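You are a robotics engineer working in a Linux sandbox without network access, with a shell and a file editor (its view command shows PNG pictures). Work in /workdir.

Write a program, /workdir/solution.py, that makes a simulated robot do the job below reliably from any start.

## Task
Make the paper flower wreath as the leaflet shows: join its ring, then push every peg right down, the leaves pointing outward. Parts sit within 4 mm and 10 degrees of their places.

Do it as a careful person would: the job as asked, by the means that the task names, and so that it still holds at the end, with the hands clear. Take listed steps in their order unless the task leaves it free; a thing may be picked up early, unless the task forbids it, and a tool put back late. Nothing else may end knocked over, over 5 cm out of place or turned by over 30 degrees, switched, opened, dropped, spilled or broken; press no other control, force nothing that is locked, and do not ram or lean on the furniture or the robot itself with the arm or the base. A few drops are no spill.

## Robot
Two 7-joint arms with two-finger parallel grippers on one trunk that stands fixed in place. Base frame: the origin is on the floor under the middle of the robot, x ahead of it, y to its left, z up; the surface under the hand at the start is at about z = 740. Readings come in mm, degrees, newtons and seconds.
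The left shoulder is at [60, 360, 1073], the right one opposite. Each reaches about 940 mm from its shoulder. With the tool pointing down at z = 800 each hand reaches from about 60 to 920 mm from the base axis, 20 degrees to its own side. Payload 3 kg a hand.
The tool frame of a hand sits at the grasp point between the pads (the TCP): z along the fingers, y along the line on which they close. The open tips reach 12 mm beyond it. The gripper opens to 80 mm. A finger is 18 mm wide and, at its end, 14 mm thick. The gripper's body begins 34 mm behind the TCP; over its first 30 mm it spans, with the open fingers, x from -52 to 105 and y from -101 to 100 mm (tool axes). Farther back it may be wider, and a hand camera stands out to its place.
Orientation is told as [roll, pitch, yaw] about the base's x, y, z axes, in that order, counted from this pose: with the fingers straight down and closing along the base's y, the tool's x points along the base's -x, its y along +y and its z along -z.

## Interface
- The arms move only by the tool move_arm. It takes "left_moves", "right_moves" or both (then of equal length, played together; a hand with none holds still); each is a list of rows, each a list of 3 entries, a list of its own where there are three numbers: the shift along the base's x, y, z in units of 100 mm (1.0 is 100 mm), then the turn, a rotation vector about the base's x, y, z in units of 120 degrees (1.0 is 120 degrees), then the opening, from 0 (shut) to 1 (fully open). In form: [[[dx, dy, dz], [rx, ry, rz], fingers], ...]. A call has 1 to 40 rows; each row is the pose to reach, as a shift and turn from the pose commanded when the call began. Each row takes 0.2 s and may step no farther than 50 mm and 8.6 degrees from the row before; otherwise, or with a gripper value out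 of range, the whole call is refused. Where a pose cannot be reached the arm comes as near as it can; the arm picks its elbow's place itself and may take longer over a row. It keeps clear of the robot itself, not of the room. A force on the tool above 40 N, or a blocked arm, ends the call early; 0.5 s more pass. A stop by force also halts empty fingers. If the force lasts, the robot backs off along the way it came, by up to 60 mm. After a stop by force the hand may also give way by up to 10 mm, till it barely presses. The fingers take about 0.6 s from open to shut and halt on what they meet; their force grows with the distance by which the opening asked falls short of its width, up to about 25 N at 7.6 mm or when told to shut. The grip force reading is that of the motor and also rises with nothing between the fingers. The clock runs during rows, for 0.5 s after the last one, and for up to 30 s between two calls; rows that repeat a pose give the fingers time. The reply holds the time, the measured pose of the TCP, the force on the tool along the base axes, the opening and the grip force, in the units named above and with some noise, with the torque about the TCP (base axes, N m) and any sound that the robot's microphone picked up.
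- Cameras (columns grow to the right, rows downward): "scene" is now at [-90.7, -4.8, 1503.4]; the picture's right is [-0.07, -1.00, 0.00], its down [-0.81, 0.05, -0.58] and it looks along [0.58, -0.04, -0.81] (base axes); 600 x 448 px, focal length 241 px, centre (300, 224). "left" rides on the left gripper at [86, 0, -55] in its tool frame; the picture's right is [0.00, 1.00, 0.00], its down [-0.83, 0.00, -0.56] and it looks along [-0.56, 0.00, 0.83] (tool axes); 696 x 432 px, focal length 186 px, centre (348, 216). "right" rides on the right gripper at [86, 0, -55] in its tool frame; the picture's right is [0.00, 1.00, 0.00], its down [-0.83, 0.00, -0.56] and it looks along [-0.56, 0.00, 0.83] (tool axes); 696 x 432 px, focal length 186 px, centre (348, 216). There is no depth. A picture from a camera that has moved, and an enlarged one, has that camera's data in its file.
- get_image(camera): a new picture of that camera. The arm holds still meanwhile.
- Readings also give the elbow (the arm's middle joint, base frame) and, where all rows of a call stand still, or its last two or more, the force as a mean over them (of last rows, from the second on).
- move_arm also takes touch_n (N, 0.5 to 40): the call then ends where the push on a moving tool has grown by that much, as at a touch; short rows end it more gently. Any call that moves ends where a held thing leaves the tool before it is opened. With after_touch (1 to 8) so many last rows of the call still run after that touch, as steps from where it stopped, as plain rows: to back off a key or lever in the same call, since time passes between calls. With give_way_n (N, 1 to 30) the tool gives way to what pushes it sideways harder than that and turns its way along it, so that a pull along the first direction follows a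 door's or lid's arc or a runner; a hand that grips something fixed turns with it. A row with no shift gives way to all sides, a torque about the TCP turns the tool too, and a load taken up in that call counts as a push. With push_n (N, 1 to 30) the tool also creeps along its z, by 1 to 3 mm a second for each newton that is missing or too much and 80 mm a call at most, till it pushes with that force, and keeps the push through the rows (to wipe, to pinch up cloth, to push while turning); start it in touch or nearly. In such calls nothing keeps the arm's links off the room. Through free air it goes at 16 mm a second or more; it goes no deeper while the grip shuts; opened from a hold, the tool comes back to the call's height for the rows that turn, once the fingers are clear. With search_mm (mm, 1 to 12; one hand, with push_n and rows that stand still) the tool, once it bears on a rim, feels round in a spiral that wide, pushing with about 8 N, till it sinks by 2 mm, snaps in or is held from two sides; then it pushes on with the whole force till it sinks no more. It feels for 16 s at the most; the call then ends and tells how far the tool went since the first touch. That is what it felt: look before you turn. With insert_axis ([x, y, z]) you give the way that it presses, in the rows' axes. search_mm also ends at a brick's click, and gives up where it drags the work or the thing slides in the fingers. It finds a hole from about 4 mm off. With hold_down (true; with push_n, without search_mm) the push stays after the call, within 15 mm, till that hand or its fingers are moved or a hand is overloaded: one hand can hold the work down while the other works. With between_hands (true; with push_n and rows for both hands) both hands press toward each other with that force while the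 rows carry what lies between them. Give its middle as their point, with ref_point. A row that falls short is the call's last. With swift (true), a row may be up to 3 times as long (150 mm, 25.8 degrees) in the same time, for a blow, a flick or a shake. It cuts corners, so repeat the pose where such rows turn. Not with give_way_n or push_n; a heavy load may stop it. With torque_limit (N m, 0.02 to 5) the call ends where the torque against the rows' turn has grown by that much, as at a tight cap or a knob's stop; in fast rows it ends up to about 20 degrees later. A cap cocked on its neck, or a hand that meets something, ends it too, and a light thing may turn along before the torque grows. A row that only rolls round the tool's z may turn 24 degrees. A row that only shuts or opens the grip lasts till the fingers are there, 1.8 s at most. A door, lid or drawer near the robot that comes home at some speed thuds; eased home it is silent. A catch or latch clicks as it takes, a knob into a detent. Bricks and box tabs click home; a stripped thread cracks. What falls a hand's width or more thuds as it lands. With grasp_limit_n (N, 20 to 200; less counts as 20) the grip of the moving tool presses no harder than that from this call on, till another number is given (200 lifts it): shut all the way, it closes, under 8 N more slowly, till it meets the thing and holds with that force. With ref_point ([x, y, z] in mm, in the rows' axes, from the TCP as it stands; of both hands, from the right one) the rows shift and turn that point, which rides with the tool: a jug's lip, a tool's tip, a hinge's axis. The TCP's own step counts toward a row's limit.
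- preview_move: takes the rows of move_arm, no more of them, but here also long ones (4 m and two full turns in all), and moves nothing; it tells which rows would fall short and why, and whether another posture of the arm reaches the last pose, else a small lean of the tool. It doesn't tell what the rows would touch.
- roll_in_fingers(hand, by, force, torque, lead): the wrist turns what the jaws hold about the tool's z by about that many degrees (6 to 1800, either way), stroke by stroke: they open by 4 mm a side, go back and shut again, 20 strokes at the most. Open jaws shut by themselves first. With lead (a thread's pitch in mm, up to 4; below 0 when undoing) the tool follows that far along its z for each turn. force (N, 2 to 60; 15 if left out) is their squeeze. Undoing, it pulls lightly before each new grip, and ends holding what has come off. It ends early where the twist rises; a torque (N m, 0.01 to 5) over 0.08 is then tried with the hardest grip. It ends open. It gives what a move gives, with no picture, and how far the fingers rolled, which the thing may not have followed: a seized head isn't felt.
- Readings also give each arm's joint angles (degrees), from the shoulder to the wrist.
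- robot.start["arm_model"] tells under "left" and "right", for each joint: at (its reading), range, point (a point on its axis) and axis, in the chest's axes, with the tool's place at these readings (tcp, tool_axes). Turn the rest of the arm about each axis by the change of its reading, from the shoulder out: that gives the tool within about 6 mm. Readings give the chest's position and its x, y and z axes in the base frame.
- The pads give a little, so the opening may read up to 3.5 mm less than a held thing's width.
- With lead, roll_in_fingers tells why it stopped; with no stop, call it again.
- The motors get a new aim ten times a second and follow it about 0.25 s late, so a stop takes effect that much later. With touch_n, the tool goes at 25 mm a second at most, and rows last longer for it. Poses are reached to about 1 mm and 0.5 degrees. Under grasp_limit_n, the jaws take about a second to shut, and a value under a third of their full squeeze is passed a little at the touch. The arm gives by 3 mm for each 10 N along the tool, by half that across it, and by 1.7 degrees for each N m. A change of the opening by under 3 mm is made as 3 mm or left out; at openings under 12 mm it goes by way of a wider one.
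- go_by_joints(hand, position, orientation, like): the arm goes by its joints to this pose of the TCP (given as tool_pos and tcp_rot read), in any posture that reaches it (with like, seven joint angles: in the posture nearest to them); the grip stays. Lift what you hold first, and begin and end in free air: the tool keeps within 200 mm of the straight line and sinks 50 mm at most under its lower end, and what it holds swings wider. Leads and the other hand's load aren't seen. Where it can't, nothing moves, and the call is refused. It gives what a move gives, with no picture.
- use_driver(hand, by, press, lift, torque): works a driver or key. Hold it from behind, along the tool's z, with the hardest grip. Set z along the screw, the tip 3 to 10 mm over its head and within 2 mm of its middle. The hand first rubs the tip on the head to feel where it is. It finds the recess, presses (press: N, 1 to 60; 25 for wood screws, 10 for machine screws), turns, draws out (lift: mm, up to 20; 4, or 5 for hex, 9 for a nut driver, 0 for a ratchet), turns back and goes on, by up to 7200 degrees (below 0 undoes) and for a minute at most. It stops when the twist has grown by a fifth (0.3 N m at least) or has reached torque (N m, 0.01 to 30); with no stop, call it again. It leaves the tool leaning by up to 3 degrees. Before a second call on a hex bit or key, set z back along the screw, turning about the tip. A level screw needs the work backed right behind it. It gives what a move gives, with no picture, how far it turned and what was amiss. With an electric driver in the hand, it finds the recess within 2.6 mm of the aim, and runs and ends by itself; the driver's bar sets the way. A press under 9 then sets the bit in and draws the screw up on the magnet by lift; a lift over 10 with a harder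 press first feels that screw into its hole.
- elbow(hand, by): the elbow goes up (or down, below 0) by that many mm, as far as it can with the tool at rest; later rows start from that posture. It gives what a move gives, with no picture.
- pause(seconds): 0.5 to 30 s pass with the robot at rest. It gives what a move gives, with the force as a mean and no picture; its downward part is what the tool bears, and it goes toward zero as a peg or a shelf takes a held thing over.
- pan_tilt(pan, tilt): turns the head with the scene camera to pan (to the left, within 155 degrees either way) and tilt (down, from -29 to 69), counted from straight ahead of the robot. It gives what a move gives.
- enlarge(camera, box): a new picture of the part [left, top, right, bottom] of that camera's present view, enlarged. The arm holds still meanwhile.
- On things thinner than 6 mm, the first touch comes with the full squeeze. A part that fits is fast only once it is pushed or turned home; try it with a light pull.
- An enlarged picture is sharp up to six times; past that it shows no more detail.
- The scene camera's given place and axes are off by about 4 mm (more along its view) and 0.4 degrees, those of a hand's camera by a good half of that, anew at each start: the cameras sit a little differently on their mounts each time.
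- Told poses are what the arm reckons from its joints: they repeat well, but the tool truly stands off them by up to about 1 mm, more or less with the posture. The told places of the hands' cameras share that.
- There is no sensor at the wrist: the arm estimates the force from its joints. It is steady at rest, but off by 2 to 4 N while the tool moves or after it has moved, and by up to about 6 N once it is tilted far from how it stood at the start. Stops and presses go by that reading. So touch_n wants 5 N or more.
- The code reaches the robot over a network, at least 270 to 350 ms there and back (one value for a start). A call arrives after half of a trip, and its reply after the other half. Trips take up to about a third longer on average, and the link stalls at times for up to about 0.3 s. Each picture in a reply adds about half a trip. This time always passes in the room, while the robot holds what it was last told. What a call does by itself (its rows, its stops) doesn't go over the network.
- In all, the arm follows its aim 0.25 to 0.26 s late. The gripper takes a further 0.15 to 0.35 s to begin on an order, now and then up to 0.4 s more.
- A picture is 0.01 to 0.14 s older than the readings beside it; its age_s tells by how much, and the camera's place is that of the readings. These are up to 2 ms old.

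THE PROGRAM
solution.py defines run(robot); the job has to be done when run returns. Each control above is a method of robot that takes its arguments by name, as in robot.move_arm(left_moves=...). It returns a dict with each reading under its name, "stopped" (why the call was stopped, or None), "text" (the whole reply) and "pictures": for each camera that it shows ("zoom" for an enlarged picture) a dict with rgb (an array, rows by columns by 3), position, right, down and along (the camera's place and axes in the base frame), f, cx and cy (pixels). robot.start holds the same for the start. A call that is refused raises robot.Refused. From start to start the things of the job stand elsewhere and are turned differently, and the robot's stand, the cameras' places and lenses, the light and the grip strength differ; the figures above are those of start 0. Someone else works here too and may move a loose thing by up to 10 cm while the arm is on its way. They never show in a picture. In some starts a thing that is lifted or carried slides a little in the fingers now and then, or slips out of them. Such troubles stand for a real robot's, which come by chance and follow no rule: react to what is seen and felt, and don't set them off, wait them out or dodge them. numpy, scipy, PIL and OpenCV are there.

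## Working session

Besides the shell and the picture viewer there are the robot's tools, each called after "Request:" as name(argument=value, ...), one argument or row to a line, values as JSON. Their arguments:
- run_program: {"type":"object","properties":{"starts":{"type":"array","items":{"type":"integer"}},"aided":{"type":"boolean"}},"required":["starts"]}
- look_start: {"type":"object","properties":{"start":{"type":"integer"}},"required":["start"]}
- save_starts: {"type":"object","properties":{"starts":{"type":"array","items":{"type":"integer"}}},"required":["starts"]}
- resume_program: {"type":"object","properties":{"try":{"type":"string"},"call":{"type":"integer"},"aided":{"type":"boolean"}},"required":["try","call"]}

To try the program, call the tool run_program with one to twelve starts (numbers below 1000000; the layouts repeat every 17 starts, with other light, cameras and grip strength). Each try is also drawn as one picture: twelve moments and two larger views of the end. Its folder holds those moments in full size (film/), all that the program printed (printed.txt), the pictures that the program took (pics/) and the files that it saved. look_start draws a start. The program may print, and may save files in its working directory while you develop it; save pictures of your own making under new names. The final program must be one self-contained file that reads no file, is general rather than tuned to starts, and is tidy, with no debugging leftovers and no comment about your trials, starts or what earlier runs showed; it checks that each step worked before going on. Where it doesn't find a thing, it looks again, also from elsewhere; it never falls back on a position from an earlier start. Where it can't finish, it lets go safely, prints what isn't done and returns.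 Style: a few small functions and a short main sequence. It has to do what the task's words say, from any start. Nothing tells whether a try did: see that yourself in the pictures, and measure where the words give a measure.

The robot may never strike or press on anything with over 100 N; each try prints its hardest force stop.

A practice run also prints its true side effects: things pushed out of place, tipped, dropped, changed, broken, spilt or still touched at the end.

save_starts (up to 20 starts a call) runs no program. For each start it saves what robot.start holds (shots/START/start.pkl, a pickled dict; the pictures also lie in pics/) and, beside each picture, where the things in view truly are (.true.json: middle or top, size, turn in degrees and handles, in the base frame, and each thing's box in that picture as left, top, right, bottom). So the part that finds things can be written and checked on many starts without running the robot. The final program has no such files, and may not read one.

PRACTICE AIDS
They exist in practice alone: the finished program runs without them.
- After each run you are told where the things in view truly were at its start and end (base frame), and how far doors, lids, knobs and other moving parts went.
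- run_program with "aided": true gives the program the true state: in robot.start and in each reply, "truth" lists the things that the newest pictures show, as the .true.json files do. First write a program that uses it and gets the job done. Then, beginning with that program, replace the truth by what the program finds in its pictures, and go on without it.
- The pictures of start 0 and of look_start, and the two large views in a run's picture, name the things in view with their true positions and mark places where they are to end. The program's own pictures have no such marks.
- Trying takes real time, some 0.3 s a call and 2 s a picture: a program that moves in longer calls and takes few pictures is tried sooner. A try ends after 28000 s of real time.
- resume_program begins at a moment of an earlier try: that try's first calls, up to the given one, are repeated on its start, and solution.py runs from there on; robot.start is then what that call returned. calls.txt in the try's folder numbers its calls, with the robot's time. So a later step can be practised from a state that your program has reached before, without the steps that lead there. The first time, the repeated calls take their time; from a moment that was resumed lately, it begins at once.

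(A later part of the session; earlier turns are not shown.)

```bash
cd /workdir; cat src/g_pegs.py src/h_main.py
```

```text
# ------------------------------------------------------------------ handling the parts

LEAST_SCORE = {"sprig": 250, "zinnia": 600, "marigold": 600, "bow": 400}
GENTLE_GRIP = 20
EMPTY_GAP = 2.5


def see_part(rig, bench, hand, kind, point, guesses=()):
    """The pose of the part that lies near this point, from three views of the hand's camera."""
    views = []
    for pose in best_plan(rig, hand, view_rounds(hand, point, bench.obstacles(point)), f"look at the {kind}").poses:
        rig.travel(hand, pose, 80)
        views.append(rig.look(hand, point, 70))
    if norm((point - bench.ring[0][:3, 3])[:2]) < 150:
        bench.ring = fit_ring(views, bench.ring)
    score, part = fit_part(views, kind, point, bench.known(), bench.leaflet, guesses)
    note("part", hand, kind, score, six(part), tilt_of(part), views=views, kind=kind, part=part, point=point, known=bench.known(), leaflet=bench.leaflet)
    if score < LEAST_SCORE[kind] or norm((carry(part, SHAPES[kind].middle) - point)[:2]) > 45:
        raise Setback(f"the {kind} is not where it was")
    return part


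def is_still_there(rig, bench, hand, kind, part):
    middle = carry(part, SHAPES[kind].middle)
    sight = Sight(rig.look(hand, middle, 60).shrunk(3), SHAPES[kind], middle, bench.known(),
                  [(fingers(rig.gap(hand)), rig.pose(hand))])
    shift = frame((*climb(lambda x: sight.score(frame((*x, 0)) @ part), (6, 6), 10), 0))
    note("still", sight.score(shift @ part), shift[:2, 3], views=[sight.view], kind=kind, part=part)
    return norm(shift[:3, 3]) < 5 and sight.score(shift @ part) > LEAST_SCORE[kind] / 3


def pick_part(rig, bench, hand, kind, part, seat=None):
    """Takes the part and lifts it; gives its pose in the tool's frame."""
    bench.forget(carry(part, SHAPES[kind].points))
    onward = () if seat is None else (seat, bench.obstacles(seat[:3, 3]))
    plan = best_plan(rig, hand, grasps(hand, kind, part, bench.obstacles(part[:3, 3]), *onward), f"take the {kind}")
    before, tool = plan.poses
    note("grasp", plan.cost, tool_coordinates(hand, tool), six(inv(part) @ tool @ DOWN), plan.width)
    rig.travel(hand, before, plan.opening)
    if not is_still_there(rig, bench, hand, kind, part):
        raise Setback(f"the {kind} has moved")
    if not rig.move(hand, tool, step=6, touch_n=9) and not is_near(rig.pose(hand), tool, 6, 5):
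        raise Setback(f"the fingers met something beside the {kind}")
    rig.stay(hand, 0, grasp_limit_n=GENTLE_GRIP)
    note("gap", rig.gap(hand), rig.state[hand + "_gripper_force"], six(inv(tool) @ rig.pose(hand)))
    if not -4.5 < rig.gap(hand) - plan.width < 5:
        raise Setback(f"the fingers missed the {kind}")
    rig.load[hand] = kind, inv(rig.pose(hand)) @ part
    if not rig.move(hand, lift(20) @ rig.pose(hand), step=7):
        raise Setback(f"the {kind} did not come up")
    return rig.load[hand][1]


def set_down(rig, bench, hand):
    """Sets the held part down on a bare patch of the mat."""
    kind, held = rig.load[hand]
    spot = bench.free_spot(hand)
    plans = set_downs(hand, kind, held, spot, bench.obstacles(spot), rig.gap(hand))
    tool, = best_plan(rig, hand, plans, f"set the {kind} down", np.inf).poses
    note("set_down", spot, tool_coordinates(hand, tool), tilt_of(tool @ held))
    rig.travel(hand, lift(15) @ tool)
    rig.move(hand, lift(-1) @ tool, step=3, touch_n=13)
    let_go(rig, hand, 14)


def measure_held(rig, bench, hand):
    """Shows the held part to the other hand's camera from three sides; corrects its pose in the tool's frame."""
    kind, held = rig.load[hand]
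    other, side, centre = HANDS[hand == "left"], SIDE[hand], bench.home[:2, 3]
    showing = frame((*centre, CLEAR_Z + 5), (-15 * side, 0, 0))
    gap, sights, tools = rig.gap(hand), [], []
    for turn in (-120, 0, 120) if gap > 60 else (-90, 0, 90):
        rig.travel(hand, showing @ spin(turn - 90 * side) @ DOWN)
        if not sights:
            rig.travel(other, tool_pose((*centre - (0, 190 * side), CLEAR_Z + 55), 90 * side), 80)
        tools.append(rig.pose(hand))
        point = carry(tools[-1] @ held, (0, 0, 18))
        sights.append(Sight(rig.look(other, point, 55), SHAPES[kind], point, bench.known(), [(fingers(gap), tools[-1])], 3))
    rig.park(other)

    def score(x):
        return np.mean([sight.score(frame((x[6], 0, 0)) @ tool @ nudged(held, x, (0, 0, 13)))
                        for sight, tool in zip(sights, tools)])

    x = climb(score, (2.5, 2, 2, 5, 8, 0 if kind in ROUND else 5, 1), 30)
    note("held", kind, score(x), x, views=[s.view for s in sights], kind=kind, tools=tools, held=held, x=x, gap=gap, known=bench.known())
    rig.load[hand] = kind, nudged(held, x, (0, 0, 13))
    if score(x) < 100:
        raise Setback(f"the {kind} is not in the fingers as planned")
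    return rig.load[hand][1]


def find_hole(rig, bench, hand, kind, seat, tool):
    """Looks down the seat's hole; gives the shift from where it was thought to be."""
    hole, camera = carry(seat, (0, 0, PEG_DEPTH)), (tool @ rig.mount[hand])[:3, 3]
    obstacles = bench.obstacles(hole)
    poses = {share: frame((*share * (hole - camera)[:2], CLEAR_Z - tool[2, 3])) @ tool for share in np.linspace(0, 1, 6)}
    plans = [Plan(hazard(hand, lift(-10) @ pose, obstacles) + 4 * (1 - share), [pose])
             for share, pose in poses.items() if rig.shows(hand, pose, hole)]
    rig.travel(hand, *best_plan(rig, hand, plans, f"look at the hole for the {kind}").poses)
    view, grid = rig.look(hand, hole, 25), plan_grid(hole, 22, 0.1)
    green = view.plan(view.greenness(), grid)
    green = np.clip(green / np.percentile(green, 60), 0.3, 0.8)
    x, y = np.moveaxis(carry(inv(seat), plan_grid(hole, 6.5, 0.1))[..., :2], -1, 0)
    outside = np.hypot(x, y) - 4.5 if kind in ROUND else np.maximum(abs(x), abs(y)) - 3.85
    inside, rim = outside < 0, (outside >= 0) & (outside < 2)
    contrast = cv2.filter2D(green, -1, rim / rim.sum() - inside / inside.sum())[70:-70, 70:-70]
    shift = grid[70:-70, 70:-70].reshape(-1, 3)[contrast.argmax()] - hole
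    note("hole", contrast.max(), shift, view=view, hole=hole + shift)
    if contrast.max() < 0.3:
        raise Setback(f"the hole for the {kind} is not in sight")
    return shift


def push_home(rig, hand, goal, tip):
    """Feels the peg into its hole, at the spot seen and then round it, and pushes it down; tells whether it went."""
    def depth():
        return PEG_DEPTH - (carry(rig.pose(hand), tip) - carry(goal, tip))[2]

    def sinks(stroke, least):
        rig.move(hand, lift(-stroke) @ rig.pose(hand), step=2.5)
        note("tap", stroke, depth(), (carry(rig.pose(hand), tip) - carry(goal, tip))[:2], rig.state[hand + "_contact_force"])
        if rig.gap(hand) < EMPTY_GAP:
            raise Setback("the part has slipped out")
        return depth() > least

    rig.travel(hand, lift(PEG_DEPTH + 8) @ goal)
    for offset in [(0, 0)] + [polar(1.7, a) for a in range(0, 360, 60)]:
        rig.settle(hand, frame((*offset, PEG_DEPTH + 3)) @ goal, tip, 0.35)
        if sinks(9.5, 4) and sinks(4.5, 7.5):
            return sinks(8, 8)
        rig.move(hand, lift(depth() + 4) @ rig.pose(hand), step=5)
    return False


def insert_held(rig, bench, hand, k):
    """Puts the held part's peg into that seat; tells whether it went right down."""
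    kind, held, width = rig.load[hand][0], measure_held(rig, bench, hand), rig.gap(hand)
    seat = bench.seat(kind, k)
    obstacles = bench.obstacles(seat[:3, 3])
    tools = [seat @ spin(turn) @ inv(held) for turn in SAME_TURNS[kind]]
    plans = [Plan(hazard(hand, tool, obstacles, width, width + 8) + (tilt_of(DOWN @ held) / 18) ** 2, [tool]) for tool in tools]
    plan = best_plan(rig, hand, plans, f"put the {kind} in as it is held", REGRIP_COST + 5 + 5 * rig.setbacks)
    note("seat", k, plan.cost, tool_coordinates(hand, plan.poses[0]))
    shift = frame(find_hole(rig, bench, hand, kind, seat, *plan.poses))
    bench.ring = [shift @ arc for arc in bench.ring]
    return push_home(rig, hand, shift @ plan.poses[0], held[:3, 3])


def set_part(rig, bench, kind, point):
    """Brings the part near this point to the nearest empty seat of its kind, or else into a handier pose."""
    k = min(bench.empty_seats(kind), key=lambda k: norm(bench.seat(kind, k)[:3, 3] - point))
    hand = hand_for(rig, point, bench.seat(kind, k)[:3, 3])
    part = see_part(rig, bench, hand, kind, point)
    if bench.count_in(kind, part):
        return
    if tilt_of(DOWN @ pick_part(rig, bench, hand, kind, part, bench.seat(kind, k))) > 35:
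        return set_down(rig, bench, hand)
    if not any(insert_held(rig, bench, hand, k) for _ in range(2)):
        raise Setback(f"the {kind}'s peg did not go down")
    let_go(rig, hand, 8)
    seat = bench.seat(kind, k)
    part = see_part(rig, bench, hand, kind, carry(seat, SHAPES[kind].middle), [seat])
    note("check", six(inv(bench.seat(kind, k)) @ part))
    if not bench.count_in(kind, part):
        raise Setback(f"the {kind} does not sit right")


# ------------------------------------------------------------------ the job

MOST_SETBACKS = 8
MOST_STEPS = 70


def set_up(rig):
    """Finds the hanger and the leaflet, and squares all cameras with the hanger."""
    rig.park(*HANDS)
    for pan, tilt in ((0, 50), (12, 45), (-12, 45)):
        rig.state = rig.robot.pan_tilt(pan=pan, tilt=tilt)
        rig.look("scene")
        view = rig.look("scene", (640, 50, 800), 400, balance=True)
        score, hanger = match_arcs(view, (640, 50, ARC_Z), 220, range(-30, 31, 5), 2.5, True)[0]
        if score > 0.65:
            break
    else:
        raise Setback("the arc with the hanger is not in sight")
    seen = match_arcs(rig.look("scene", arc_middle(hanger), 150), arc_middle(hanger), 15,
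                      heading(hanger[:, 0]) + np.arange(-5, 6), 1, True)[0][1]
    rig.safe_x = seen[0, 3] + 70
    for hand in HANDS:
        hanger, count = calibrate(rig, hand, seen)
        note("cal", hand, count, six(hanger), six(rig.error[hand]))
        rig.park(hand)
        if count < 400:
            raise Setback(f"the {hand} camera did not make out the hanger")
    rig.error["scene"] = inv(view.told) @ frame(arc_middle(hanger) - arc_middle(seen)) @ view.told
    view.pose = view.told @ rig.error["scene"]
    return Bench(hanger, find_leaflet(view, hanger))


def look_round(rig, bench, closely):
    """Surveys the table from the head, and if asked from the hands too."""
    centres = {hand: bench.home[:3, 3] + (50, 250 * SIDE[hand], 0) for hand in HANDS}
    rig.park(*HANDS)
    views = [rig.look("scene", centre, 310) for centre in centres.values()]
    if len(bench.ring) < 4:
        bench.loose_arcs = find_loose_arcs(rig, bench)
    elif bench.placed:
        bench.check_parts(rig.look("scene", bench.ring[0][:3, 3], 170))
    for hand in HANDS if closely else ():
        for ahead in (-110, 10):
            rig.travel(hand, tool_pose(centres[hand] + (ahead, 0, 260)), 80)
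            views.append(rig.look(hand))
        rig.park(hand)
    bench.survey(views)
    note("survey", len(bench.loose_arcs), " ".join(f"{k[:3]}{p[:2].round()}" for k, p in bench.loose), view=views[0], layers=bench.layers)


def find_loose_arcs(rig, bench):
    centre = bench.home[:3, 3] + (20, -150, 0)
    view = rig.look("scene", centre, 330)
    view.rgb *= 1 - cover(view, bench.leaflet + bench.arcs()[:len(bench.ring)], 0)[..., None]
    found = match_arcs(view, centre, (240, 330), range(0, 360, 6), 3, count=4 - len(bench.ring))
    return [arc for score, arc in found if score > 0.6]


def add_arc(rig, bench):
    """Joins one more arc to the ring, doing at each look what is still amiss."""
    hand, ring = "right", bench.ring
    closing = len(ring) == 3
    if not bench.loose_arcs:
        raise Setback("no loose arc is in sight")
    for k in {0, len(ring) - 1} if closing or rig.setbacks else ():
        ring[k] = see_arc(rig, hand, [ring[k]], "socket", k == 0)

    def crowding(arc):
        if norm(arc_middle(arc) - arc_middle(ring[-1] @ NEXT_ARC)) < 40:
            return -np.inf
        cloud = bench.obstacles(arc_middle(arc))
        cloud = cloud[cKDTree(carry(arc, SHAPES["arc"].points)).query(cloud)[0] > 1]
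        return hazard(hand, arc @ ARC_GRIP["socket"], cloud, 46, ARC_OPENING) + rig.setbacks * RANDOM.exponential()

    guesses = [min(bench.loose_arcs, key=crowding)]
    for _ in range(6):
        arc = see_arc(rig, hand, guesses, "dovetail" if closing and len(guesses) > 1 else "socket")
        joints = [(ring[-1], "socket")] + [(ring[0], "dovetail")] * closing
        note("ends", *[joint_offset(arc, *joint) for joint in joints])
        if all(is_entered(arc, *joint) and joint_offset(arc, *joint)[2] < 1.5 for joint in joints):
            break
        end = "dovetail" if closing and is_entered(arc, *joints[0]) else "socket"
        guesses = [set_arc(rig, hand, ring, arc, end), ring[-1] @ NEXT_ARC]
    else:
        raise Setback("the arc does not lie flat in the ring")
    ring.append(arc)
    bench.loose_arcs = []
    if closing:
        hanger = see_arc(rig, hand, [ring[0]], "socket", True)
        note("ring", six(inv(bench.home) @ hanger))
        hanger = frame((*hanger[:2, 3], ARC_Z), (0, 0, heading(hanger[:, 0])))
        bench.ring = [hanger @ spin(90 * k) for k in range(4)]


def missing(bench):
    """The kinds of the parts that are not in yet, in the leaflet's order."""
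    return [kind for kind in KINDS for _ in bench.empty_seats(kind)]


def next_step(rig, bench):
    if len(bench.ring) < 4:
        for kind, point in bench.in_the_way():
            hand = hand_for(rig, point)
            pick_part(rig, bench, hand, kind, see_part(rig, bench, hand, kind, point))
            return set_down(rig, bench, hand)
        return add_arc(rig, bench)
    kind = missing(bench)[0]
    points = [point for other, point in bench.loose if other == kind]
    if not points:
        raise Setback(f"no loose {kind} is in sight")
    points.sort(key=lambda point: norm(point - bench.home[:3, 3]))
    set_part(rig, bench, kind, points[rig.setbacks // 2 % len(points)])


def free_hands(rig, bench):
    """Sets down what the hands still hold, and takes them up clear of the work."""
    for hand in HANDS:
        try:
            if rig.load[hand] and rig.gap(hand) > EMPTY_GAP:
                rig.move(hand, lift(max(0, CLEAR_Z - rig.pose(hand)[2, 3])) @ rig.pose(hand), step=10)
                rig.park(HANDS[hand == "left"])
                if rig.load[hand][0] == "arc":
                    put_arc_back(rig, hand)
                else:
                    set_down(rig, bench, hand)
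        except Setback as setback:
            print(setback)
        if rig.opening[hand] == 0 or rig.pose(hand)[2, 3] < CLEAR_Z - 10:
            let_go(rig, hand, 10)


def make_wreath(rig, bench):
    for _ in range(MOST_STEPS):
        try:
            look_round(rig, bench, closely=rig.setbacks >= 3)
            if not missing(bench) or rig.setbacks >= MOST_SETBACKS:
                return
            next_step(rig, bench)
            rig.setbacks = 0
        except Setback as setback:
            print(f"Trying again: {setback}.")
            note("SETBACK", setback, rig.state["stopped"])
            rig.setbacks += 1
            free_hands(rig, bench)


def run(robot):
    rig = Rig(robot)
    try:
        bench = set_up(rig)
    except Setback as setback:
        print(f"Nothing is done: {setback}.")
        return
    make_wreath(rig, bench)
    undone = ["arc"] * (4 - len(bench.ring)) + missing(bench)
    print("Not in place: " + ", ".join(undone) if undone else "The wreath is done.")
```

```bash
cd /workdir; cat src/b_arcs.py src/c_ring.py
```

```text
# ------------------------------------------------------------------ the arcs
# An arc's frame lies in its top face at the ring's centre, with x through the arc's middle.

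MID_RADIUS = 89.65
TAB_HOLE = 134.6
ARC_MIDDLE = (MID_RADIUS, 0, 0)


def arc_outline(tab):
    """The top face's rim and holes, each a loop with the face on its left."""
    def end(angle, across, along):
        return polar(MID_RADIUS + across, angle) + polar(along, angle + 90)

    def square(middle, angle):
        return [middle + polar(5.45, angle + 45 - 90 * k) for k in range(4)]

    outer = [polar(112.65, a) for a in np.linspace(-51, 39, 9)]
    holes = [[polar(MID_RADIUS, a) + polar(4.5, -b) for b in range(0, 360, 30)] for a in (-20, 20)]
    holes.append(square(polar(MID_RADIUS, 45), 45))
    if tab:
        outer[3:7] = [(110.35, -20), (145.6, -20), (153.6, -12), (153.6, 12), (145.6, 20), (110.35, 20)]
        holes.append(square(polar(TAB_HOLE, 0), 0))
    dovetail = [end(39, *p) for p in ((7.55, 0), (13.05, 17.95), (-13.05, 17.95), (-7.55, 0))]
    inner = [polar(66.65, a) for a in np.linspace(39, -51, 7)]
    socket = [end(-51, *p) for p in ((-8, 0), (-13.7, 18.6), (13.7, 18.6), (8, 0))]
    return [np.array(loop, float) for loop in (outer + dovetail + inner + socket, *holes)]


def arc_edge_points(tab):
    """Points along the outline with their outward normals."""
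    points, normals = [], []
    for loop in arc_outline(tab):
        for a, b in zip(loop, np.roll(loop, -1, 0)):
            for point in np.linspace(a, b, max(1, int(norm(b - a) / 2.5)) + 2)[1:-1]:
                points.append(point)
                normals.append(polar(1, heading(b - a) - 90))
    return at_height(points, 0), at_height(normals, 0)


EDGE_POINTS = {tab: arc_edge_points(tab) for tab in (False, True)}


def match_arcs(view, centre, half, angles, step, tab=False, count=1):
    """The best matches (score, pose) of the arc's shape in the plane round the centre."""
    grid = plan_grid(centre, np.add(half, 90), step)
    red, green, blue = cv2.split(view.plan(view.rgb, grid))
    face = np.clip((green - blue - 3 * np.maximum(red - 0.9 * green, 0)) / 0.2 - 0.4, 0, 1)
    size, margin = int(100 / step), int(90 / step)
    scores = []
    for angle in angles:
        shape = np.zeros((2 * size + 1,) * 2, np.float32)
        loops = [carry(spin(angle), at_height(loop - (MID_RADIUS, 0), 0)) for loop in arc_outline(tab)]
        cv2.fillPoly(shape, [np.int32((loop[:, 1::-1] / step + size) * 16) for loop in loops], 1, shift=4)
        rim = cv2.dilate(shape, np.ones((int(16 / step) | 1,) * 2)) - shape
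        score = cv2.filter2D(face, -1, shape / shape.sum() - 0.6 * rim / rim.sum())
        scores.append(score[margin:-margin, margin:-margin])
    scores, grid, found = np.array(scores), grid[margin:-margin, margin:-margin], []
    for _ in range(count):
        k, i, j = np.unravel_index(scores.argmax(), scores.shape)
        found.append((scores[k, i, j], frame(grid[i, j], (0, 0, angles[k])) @ frame((-MID_RADIUS, 0, 0))))
        scores[:, norm(grid - grid[i, j], axis=2) < 50] = -1
    return found


def find_edges(view, local, tab, width):
    """Where the green falls off near the outline of an arc at this pose in the camera's frame."""
    points, normals = EDGE_POINTS[tab]
    at = view.pixels(carry(local, points))
    along = view.pixels(carry(local, points + np.cross(normals, (0, 0, 0.1)))) - at
    across = along[:, ::-1] * (1, -1) / (norm(along, axis=1)[:, None] + 1e-9)
    scale = 10 * ((view.pixels(carry(local, points + 0.1 * normals)) - at) * across).sum(1)
    across *= np.sign(scale)[:, None]
    reach = np.clip(width * abs(scale), 3, 100)
    offsets = np.arange(-reach.max() - 3, reach.max() + 3, 0.5)
    probes = at[:, None] + across[:, None] * offsets[:, None]
    profile = map_coordinates(view.greenness(), probes.transpose(2, 0, 1)[::-1], order=1, cval=np.nan)
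    fall = np.nan_to_num(-2 * gaussian_filter1d(profile, 1.5, axis=1, order=1))
    peak = (fall * (abs(offsets) <= reach[:, None])).argmax(1).clip(1, len(offsets) - 2)
    before, top, after = (fall[np.arange(len(at)), peak + k] for k in (-1, 0, 1))
    seen = (top > 0.015) & (top > before) & (top >= after) & (before * after > 0) & (abs(scale) > 0.5)
    shift = offsets[peak] + 0.25 * (before - after) / np.minimum(before - 2 * top + after, -1e-9)
    return points[seen], (at + across * shift[:, None])[seen], (across / abs(scale[:, None]).clip(0.5))[seen]


def fit_edges(sights, stiffness, widths):
    """Fits the parameters of sights(x) = [(view, arc pose in the camera's frame, tab), ...].

    Gives them, and how many outline points then lie on an edge.
    """
    def misses(x):
        return np.concatenate([((view.pixels(carry(local, points)) - pixels) * across).sum(1)
                               for (view, local, _), (points, pixels, across) in zip(sights(x), edges)])

    x = np.zeros(len(stiffness))
    for width in widths:
        edges = [find_edges(*sight, width) for sight in sights(x)]
        x = least_squares(lambda x: np.r_[misses(x), x * stiffness], x,
                          loss="cauchy", f_scale=0.1 * max(width, 1), max_nfev=15).x
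    return x, int((abs(misses(x)) < 0.3).sum())


def fit_arc(views, guess, tab=False, widths=(3, 1.5, 0.8), level=True):
    stiffness = [0.01, 0.01, 0.3] + [30 if level else 0.3] * 2 + [0.01]
    x, count = fit_edges(lambda x: [(v, inv(v.pose) @ nudged(guess, x, ARC_MIDDLE), tab) for v in views],
                         stiffness, widths)
    return nudged(guess, x, ARC_MIDDLE), count


def fit_ring(views, ring):
    """The ring's arcs after the level shift that fits the views best."""
    def moved(x, z):
        return [ring[0] @ frame((*x[:2], z), (0, 0, x[2])) @ inv(ring[0]) @ arc for arc in ring]

    x, count = fit_edges(lambda x: [(v, inv(v.pose) @ arc, k == 0) for k, arc in enumerate(moved(x, x[3])) for v in views],
                         [0.01, 0.01, 0.01, 0.3], (6, 3, 1.5, 0.8))
    note("fit_ring", count, x)
    return moved(x, 0) if count > 80 else ring


def arc_middle(pose):
    return carry(pose, ARC_MIDDLE)


def calibrate(rig, hand, hanger):
    """Finds how the hand's camera sits on its mount, and the hanger, from views all round it."""
    views, middle, turn = [], arc_middle(hanger), -SIDE[hand]
    for twist, pitch, height, ahead in ((-80, 0, 90, 30), (0, 0, 110, -20), (45, 20, 130, 0), (90, 0, 90, 30)):
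        facing = frame(middle, (0, 0, twist * turn))
        rig.move(hand, facing @ frame((ahead, 0, height), (0, pitch, 0)) @ DOWN)
        views.append(rig.look(hand, middle, 70))
    found = [match_arcs(v, middle, 25, range(-15, 16, 3), 1.5, True)[0][1] for v in views]
    guess = frame(np.mean([f[:3, 3] for f in found], 0), np.mean([turn_of(f) for f in found], 0))
    x, count = fit_edges(lambda x: [(v, inv(v.told @ frame(x[6:9], x[9:])) @ nudged(guess, x, ARC_MIDDLE), True)
                                    for v in views],
                         [0.01, 0.01, 30, 30, 30, 0.01] + [0.05] * 3 + [0.3] * 3, (6, 3, 1.5, 0.8))
    rig.error[hand] = frame(x[6:9], x[9:])
    return nudged(guess, x, ARC_MIDDLE), count


# ------------------------------------------------------------------ joining the ring

DOVETAIL = spin(39) @ frame((MID_RADIUS, 9, -ARC_THICKNESS))
SOCKET = spin(-90) @ DOVETAIL
NEXT_ARC = DOVETAIL @ frame((0, 0.45, 0)) @ inv(DOVETAIL) @ spin(90)
ARC_GRIP = {"socket": spin(-22.9) @ tool_pose((MID_RADIUS, 0, -1), 90),
            "dovetail": spin(10.9) @ tool_pose((MID_RADIUS, 0, -1), -90)}
ARC_END = {"socket": SOCKET, "dovetail": DOVETAIL}
ARC_PLACE = {"socket": NEXT_ARC, "dovetail": inv(NEXT_ARC)}
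ARC_OPENING = 53


def joint_offset(arc, mate, end):
    """How far an arc's end is from its place in the mate: outward, along the ring, up."""
    return (inv(mate @ ARC_PLACE[end] @ ARC_END[end]) @ arc @ ARC_END[end])[:3, 3]


def is_entered(arc, mate, end):
    offset = joint_offset(arc, mate, end)
    return norm(offset[:2]) < 5 and offset[2] < ARC_THICKNESS - 1.3


def see_arc(rig, hand, guesses, end, tab=False):
    """The pose of the arc that lies near one of the guesses."""
    guess = guesses[0]
    rig.travel(hand, tool_pose(arc_middle(guess) + (0, 0, 65), heading((guess @ ARC_GRIP[end])[:, 0]) + 180))
    view = rig.look(hand, arc_middle(guess), 100)
    angles = heading(guess[:, 0]) + np.arange(-21, 22, 3)
    matched = match_arcs(view, arc_middle(guess), 25, angles, 1.5, tab)[0][1]
    arc, count = max((fit_arc([view], g, tab, level=False) for g in (*guesses, matched)), key=lambda f: f[1])
    note("see_arc", count, six(arc), view=view, arcs=[arc])
    if count < 90:
        raise Setback("the arc is not where it was")
    return arc


def grip_arc(rig, hand, arc, end):
    """Takes the arc with the hand's camera over that end; gives its pose in the tool's frame."""
    grip = arc @ ARC_GRIP[end]
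    rig.move(hand, lift(50) @ grip, lift(25) @ grip, opening=ARC_OPENING)
    if not rig.move(hand, grip, step=5, touch_n=10):
        raise Setback("the fingers met something beside the arc")
    rig.stay(hand, 0, grasp_limit_n=200)
    if not 43 < rig.gap(hand) < 51:
        raise Setback("the fingers missed the arc")
    rig.load[hand] = "arc", rig.pose(hand)
    return inv(rig.pose(hand)) @ arc


def put_arc_back(rig, hand):
    rig.travel(hand, lift(25) @ rig.load[hand][1])
    rig.move(hand, rig.load[hand][1], step=3, touch_n=7)
    let_go(rig, hand, 7)


def enter_joint(rig, hand, held, mate, end, tab, slope):
    """Sets the held arc's end into the mate's, with light taps till it sinks.

    The arc's other end is kept higher by the slope. Gives the held arc and the mate as last seen.
    """
    place, tip = ARC_PLACE[end], ARC_END[end]
    raised = frame(tip[:3, 3], (slope if end == "socket" else -slope, 0, 0)) @ frame(-tip[:3, 3])
    for tap in range(20):
        view = rig.look(hand, carry((mate @ place + rig.pose(hand) @ held) / 2, (*tip[:2, 3], 0)), 55)
        arc, count = fit_arc([view], rig.pose(hand) @ held, widths=(4, 2, 0.7), level=False)
        seen, mate_count = fit_arc([view], mate, tab, widths=(1, 0.6) if tap else (3, 1.5, 0.6))
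        note("tap", tap, count, mate_count, joint_offset(arc, seen, end), turn_of(inv(rig.pose(hand)) @ arc @ ARC_GRIP[end]), view=view, arcs=[arc, seen])
        if count < 35 or mate_count < 25 or rig.gap(hand) < 43:
            raise Setback("lost sight of the joint")
        held, mate = inv(rig.pose(hand)) @ arc, seen
        if is_entered(arc, mate, end):
            return held, mate
        if norm(turn_of(held @ ARC_GRIP[end])) > 12:
            break
        rig.move(hand, lift(4 if tap else 1) @ rig.pose(hand))
        rig.settle(hand, lift(ARC_THICKNESS + 1.5) @ mate @ place @ raised @ inv(held), (held @ tip)[:3, 3], 0.3)
        rig.move(hand, lift(-4) @ rig.pose(hand), step=2.1)
    raise Setback("the joint did not go together")


def let_go(rig, hand, play):
    """Opens the fingers by so much, and draws them back."""
    rig.stay(hand, min(rig.gap(hand) + play, 80))
    rig.load[hand] = None
    rig.move(hand, rig.pose(hand) @ lift(-45), step=15)


def set_arc(rig, hand, ring, arc, end):
    """Takes the arc, joins that end to the ring, and lets it down; gives where it was left."""
    k = 0 if end == "dovetail" else len(ring) - 1
    closing = len(ring) == 3 and end == "socket"
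    held = grip_arc(rig, hand, arc, end)
    if not is_entered(arc, ring[-1], "socket"):
        rig.travel(hand, lift(26) @ ring[k] @ NEXT_ARC @ frame((0, 15, 0)) @ inv(held))
    held, ring[k] = enter_joint(rig, hand, held, ring[k], end, k == 0,
                                2.5 if closing else -3 if end == "dovetail" else 0)
    if closing:
        miss = carry(ring[0] @ inv(NEXT_ARC) - rig.pose(hand) @ held, DOVETAIL[:3, 3])
        rig.move(hand, frame((*miss[:2], 0)) @ rig.pose(hand))
        rig.move(hand, lift(-3) @ rig.pose(hand))
    else:
        seat = ring[k] @ ARC_PLACE[end] @ inv(held)
        rig.move(hand, lift(8) @ seat, lift(-2) @ seat, step=3, touch_n=12)
    arc = rig.pose(hand) @ held
    let_go(rig, hand, 7)
    return arc
```

```bash
cd /workdir; cat src/d_shapes.py src/z_dbg.py; cat dev/show.py dev/spy.py
```

```text
# ------------------------------------------------------------------ shapes of things
# A part's frame lies at the tip of its peg, with z up the peg and x along its leaves or loops.

class Shape:
    """A thing as convex solids, each given by its colour and its corners, and the bulk that it takes up besides."""

    def __init__(self, *solids, bulk=()):
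        self.colours = [colour for colour, _ in solids]
        solids = [np.array(corners, float) for _, corners in solids]
        self.corners, self.bounds = np.vstack(solids), np.cumsum([0, *map(len, solids)])
        self.middles = np.array([corners.mean(0) for corners in solids])
        self.middle = self.middles[0]
        chords = np.vstack([np.linspace(c, c[:, None], 9).reshape(-1, 3) for c in (*bulk, *solids)])
        self.points = chords[np.unique(chords // 6, axis=0, return_index=True)[1]]

    def outlines(self, view, pose):
        """Each solid's colour and outline in sixteenths of a pixel, the farthest first."""
        local = inv(view.pose) @ pose
        pixels = np.int32(16 * view.pixels(carry(local, self.corners)).clip(-4000, 4000))
        return [(self.colours[k], cv2.convexHull(pixels[self.bounds[k]:self.bounds[k + 1]]))
                for k in np.argsort(-norm(carry(local, self.middles), axis=1))]


def turned(*profile, sides=16):
    """The corners of a post with this profile of (radius, z)."""
    return np.array([(*polar(r, 45 + 360 * k / sides), z) for r, z in profile for k in range(sides)])


def band(*profile):
    """The corners of a strip with this profile of (x, half width, z)."""
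    return np.array([(x, side * half, z) for x, half, z in profile for side in (1, -1)], float)


def leaf(angle, length, half, rise):
    profile = (0, 1, 15), (0.22, 0.75 * half, 16), (0.45, half, 16 + rise), (0.72, 0.7 * half, 15 + rise), (1, 0.5, 13)
    return "green", carry(frame((5, 0, 0), (0, 0, angle)), band(*[(s * length, h, z) for s, h, z in profile]))


def arc_solids():
    return [("green", [(*polar(r, b), z) for r in (66.65, 112.65) for b in (a, a + 17) for z in (0, -ARC_THICKNESS)])
            for a in range(-51, 51, 17)]


ROUND_PEG = "wood", turned((3, 0), (3.9, 2), (3.9, 13))
SQUARE_PEG = "wood", turned((3.5, 0), (4.95, 2.2), (4.95, 13), sides=4)
CALYX = "green", turned((6, 13), (9.5, 20))
HEAD = turned((23, 21), (23, 44))
LOOP = (7, 7, 17), (18, 9.3, 15.3), (30.3, 12.1, 17.8), (36.5, 12.6, 22), (31.5, 12.3, 30.3), (26, 10.3, 34), (7, 6, 28.5)
SHAPES = {
    "sprig": Shape(leaf(0, 61, 14, 2), leaf(30, 47, 11, 1), leaf(-30, 47, 11, 1),
                   ("green", turned((6, 13), (6, 21))), SQUARE_PEG,
                   ("white", turned((5.5, 20), (7.5, 23), (7.5, 29), (3, 33.5), sides=8))),
    "zinnia": Shape(("magenta", turned((12, 20.5), (24, 23), (22.3, 30), (18.2, 36), (11.6, 40.3))),
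                    ("yellow", turned((7, 40), (6.5, 43), (3, 44.5), sides=8)), CALYX, ROUND_PEG, bulk=[HEAD]),
    "marigold": Shape(("yellow", turned((14, 21), (25.5, 22.5), (25, 27), (21.7, 34), (14.4, 42), (10, 43))),
                      CALYX, ROUND_PEG, bulk=[HEAD]),
    "bow": Shape(("red", band((-7.3, 8, 13), (7.3, 8, 13), (-7.3, 8, 31), (7.3, 8, 31))), SQUARE_PEG,
                 *[("red", band(a, b) * (side, 1, 1)) for a, b in zip(LOOP, LOOP[1:]) for side in (1, -1)]),
    "arc": Shape(*arc_solids()),
    "hanger": Shape(*arc_solids(), ("green", band(*[(x, 20, z) for x in (110, 153.6) for z in (0, -ARC_THICKNESS)]))),
    "leaflet": Shape(("white", band((0, 210, 0), (148, 210, 257)))),
}
ROUND = ("zinnia", "marigold")


def fingers(gap):
    finger = band((-9, 7.5, 12), (9, 7.5, 12), (-10, 7.5, -30), (10, 7.5, -30))
    return Shape(*[("hand", finger + (0, side * (gap / 2 + 7.5), 0)) for side in (1, -1)])


def cover(view, things, margin, colour=None):
    """The pixels that these (shape, pose) take up, or their solids of one colour, with a margin in mm."""
    mask = np.zeros(view.rgb.shape[:2], np.float32)
    for shape, pose in things:
        depths = carry(inv(view.pose) @ pose, shape.corners)[:, 2]
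        for own, outline in shape.outlines(view, pose) if depths.min() > 10 else ():
            if colour in (None, own):
                cv2.fillConvexPoly(mask, outline, 1, shift=4)
                cv2.polylines(mask, [outline], True, 1, int(2 * margin * view.focal / depths.mean()) + 1, shift=4)
    return mask


# ------------------------------------------------------------------ fitting shapes to pictures

class Sight:
    """What a view says for and against each of a shape's colours.

    It says nothing where known things have the same colour, nor where things hide the view.
    """

    def __init__(self, view, shape, near, known=(), hiding=(), peg_weight=1):
        self.view, self.shape = view, shape
        self.pixel_area = (carry(inv(view.pose), near)[2] / view.focal) ** 2
        names, colours = list(dict.fromkeys(shape.colours)), view.colours()
        colours["magenta"] = np.maximum(colours["magenta"], colours["red"])  # in the shade it turns red
        self.inks = {name: tuple((name == other) * (peg_weight if name == "wood" else 1.0) for other in names)
                     for name in names}
        self.evidence = np.dstack([(2 * colours[name] - 1) * (1 - cover(view, known, 2, name)) for name in names])
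        self.evidence *= 1 - cover(view, hiding, 1)[..., None]

    def score(self, pose):
        """The area (mm²) in which the shape at this pose agrees with the view, less that in which it doesn't."""
        outlines = self.shape.outlines(self.view, pose)
        left, top, width, height = np.array(cv2.boundingRect(np.vstack([o for _, o in outlines]))) // 16
        corner = np.int32([max(left, 0), max(top, 0)])
        evidence = self.evidence[corner[1]:max(top + height + 2, 0), corner[0]:max(left + width + 2, 0)]
        if not evidence.size:
            return 0.0
        canvas = np.zeros_like(evidence)
        for colour, outline in outlines:
            cv2.fillConvexPoly(canvas, outline - 16 * corner, self.inks[colour], shift=4)
        return float(np.einsum("ijk,ijk", canvas, evidence)) * self.pixel_area


def climb(score, spread, rounds, size=32):
    """The parameters near zero with the best score, found by an evolution strategy."""
    mean, covariance = np.zeros(len(spread)), np.diag(np.square(spread, dtype=float))
    for _ in range(rounds):
        samples = RANDOM.multivariate_normal(mean, covariance, size)
        best = samples[np.argsort([-score(x) for x in samples])[:size // 4]]
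        covariance = 0.6 * covariance + 0.4 * (best - mean).T @ (best - mean) / len(best)
        mean = best.mean(0)
    return mean


def refine(sights, pose, spread, rounds):
    """The best (score, pose) near this pose."""
    def score(x):
        moved = nudged(pose, x, shape.middle)
        sunk = TABLE_Z - 2 - carry(moved, shape.corners)[:, 2].min()
        return np.mean([sight.score(moved) for sight in sights]) - 20 * max(sunk, 0)

    shape = sights[0].shape
    x = climb(score, spread, rounds)
    return score(x), nudged(pose, x, shape.middle)


def likely_turns(kind):
    """A coarse set of all the ways in which a part can lie."""
    tilts = [np.eye(4), DOWN] + [frame(turn=(*polar(tilt, towards), 0))
                                 for tilt in (25, 50, 90, 130, 160) for towards in range(0, 360, 45)]
    return [tilt @ spin(a) for tilt in tilts for a in range(0, {"sprig": 360, "bow": 180}.get(kind, 1), 20)]


def fit_part(views, kind, near, known, hiding, guesses):
    """The (score, pose) of a part that lies near this point."""
    shape = SHAPES[kind]
    coarse, fine = ([Sight(view.shrunk(factor), shape, near, known, hiding) for view in views] for factor in (5, 2))
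    grid = np.stack([plan_grid((*near[:2], z), 36, 3) for z in range(745, 796, 3)])
    filled = np.min([[s.view.plan(s.evidence[..., 0], layer) for layer in grid] for s in fine], 0).clip(0)
    centre = grid.reshape(-1, 3)[gaussian_filter(filled, 4, mode="constant").argmax()]
    poses = [frame(centre) @ turn @ frame(-shape.middle) for turn in likely_turns(kind)]
    poses.sort(key=lambda pose: -sum(sight.score(pose) for sight in coarse))
    spread = np.array([4, 4, 4, 12, 12, 0 if kind in ROUND else 12])
    for count, rounds in ((30, 6), (4, 10)):
        found = [refine(coarse, pose, spread, rounds) for pose in (*guesses, *poses[:count])]
        poses = [pose for _, pose in sorted(found, key=lambda fit: -fit[0])]
    score, pose = refine(fine, poses[0], spread / 3, 20)
    if kind in ROUND and tilt_of(pose) < 15:
        pose = frame(carry(pose, shape.middle) - shape.middle)
    return score, pose


import pickle
from PIL import Image
np.set_printoptions(precision=2, suppress=True, linewidth=200)
def dump(name, view, **more):
    d = dict(vars(view)); d['rgb'] = None
    Image.fromarray(np.uint8((view.rgb * 215).clip(0, 255))).save(name + '.jpg', quality=96, subsampling=0)
    pickle.dump(dict(view=d, **more), open(name + '.pkl', 'wb'))
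def six(T): return np.r_[T[:3, 3], turn_of(T)]
def rep(rig, hand, tag=''):
    s = rig.state
    print(tag, 't', s['t'], tool_coordinates(hand, rig.pose(hand)), 'F', s[hand + '_contact_force'], 'gap', s[hand + '_finger_gap'], s['stopped'] or '',
          ' | '.join(l for l in s['text'].split('\n') if l and not l.startswith(('left_', 'right_', 't:', 'chest', 'head', 'left joints', 'right joints'))))
class Spy:
    def __init__(s, r): s.r = r; s.start = r.start; s.Refused = r.Refused; s.n = 0; s.log = open('spy.txt', 'w')
    def __getattr__(s, name):
        def call(**kw):
            out = getattr(s.r, name)(**kw); s.n += 1; CALLS[0] = s.n
            note = ' | '.join(l for l in out.get('text', '').split('\n') if l and not l.startswith(('left_', 'right_', 't:', 'chest', 'head', 'left joints', 'right joints')))
            hs = [h for h in HANDS if h + '_moves' in kw or kw.get('hand') == h]
            print(s.n, name, out.get('t'), *[(h[0], len(kw.get(h + '_moves', [])), out.get(h + '_tool_pos'), out.get(h + '_tcp_rot'), out.get(h + '_contact_force'), out.get(h + '_finger_gap'), out.get(h + '_gripper_force'), out.get(h + '_elbow'), np.round(out.get(h + '_joint angles', [])).astype(int).tolist()) for h in hs], note[:400] if name not in ('enlarge', 'get_image') else '', file=s.log, flush=True)
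            return out
        return call
NOTES = [0]
def note(tag, *a, view=None, views=None, **more):
    NOTES[0] += 1
    for key in ('known', 'leaflet'):
        if key in more: more[key] = [([n for n, q in SHAPES.items() if q is sh][0], p) for sh, p in more[key]]
    if view is not None: dump(f'n{NOTES[0]:03d}_{tag}', view, **more)
    for k, v in enumerate(views or ()): dump(f'n{NOTES[0]:03d}_{tag}{k}', v, **more)
    with open('log.txt', 'a') as f: print(NOTES[0], f'c{CALLS[0]}', tag, *[np.round(x, 2) if isinstance(x, (float, np.floating)) else x for x in a], file=f)
CALLS = [0]
_run = run
def run(robot): _run(Spy(robot))
import sys; A=sys.argv[1:]
exec(open('/workdir/dev/ld.py').read())
ims=[]; cls='-c' in A; A=[a for a in A if a!='-c']
for a in A:
    if 'start' in a: run=a; continue
    V,d=loadnote(run,a)
    for c in ((0,1) if cls else (0,)):
      for k,v in enumerate(V):
        if 'part' in d: im=overlay(v,SHAPES[d['kind']],d['part'],170,c,1.3)
        elif 'held' in d: im=overlay(v,SHAPES[d['kind']],frame((d['x'][6],0,0))@d['tools'][k]@nudged(d['held'],d['x'],(0,0,13)),150,c,1.8)
        else:
            im=np.uint8((v.rgb*300).clip(0,255))
            if 'hole' in d: cv2.drawMarker(im,tuple(map(int,v.project(d['hole']))),(255,0,0),0,15,1)
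        ims.append(cv2.resize(im[::-1,::-1],(300,300*im.shape[0]//im.shape[1]),interpolation=cv2.INTER_AREA))
sheet(ims,6,'/tmp/m.png')
import sys,re
run,a,b=sys.argv[1],int(sys.argv[2]),int(sys.argv[3])
for l in open(f'/workdir/runs/{run}/spy.txt'):
    n=int(l.split()[0])
    if a<=n<=b and 'enlarge' not in l:
        l=re.sub(r'(-?\d+)\.\d+',r'\1',l) if len(sys.argv)<5 else l
        print(re.sub(r"[,'()]",'',l).replace('move_arm ','').strip()[:230])
```

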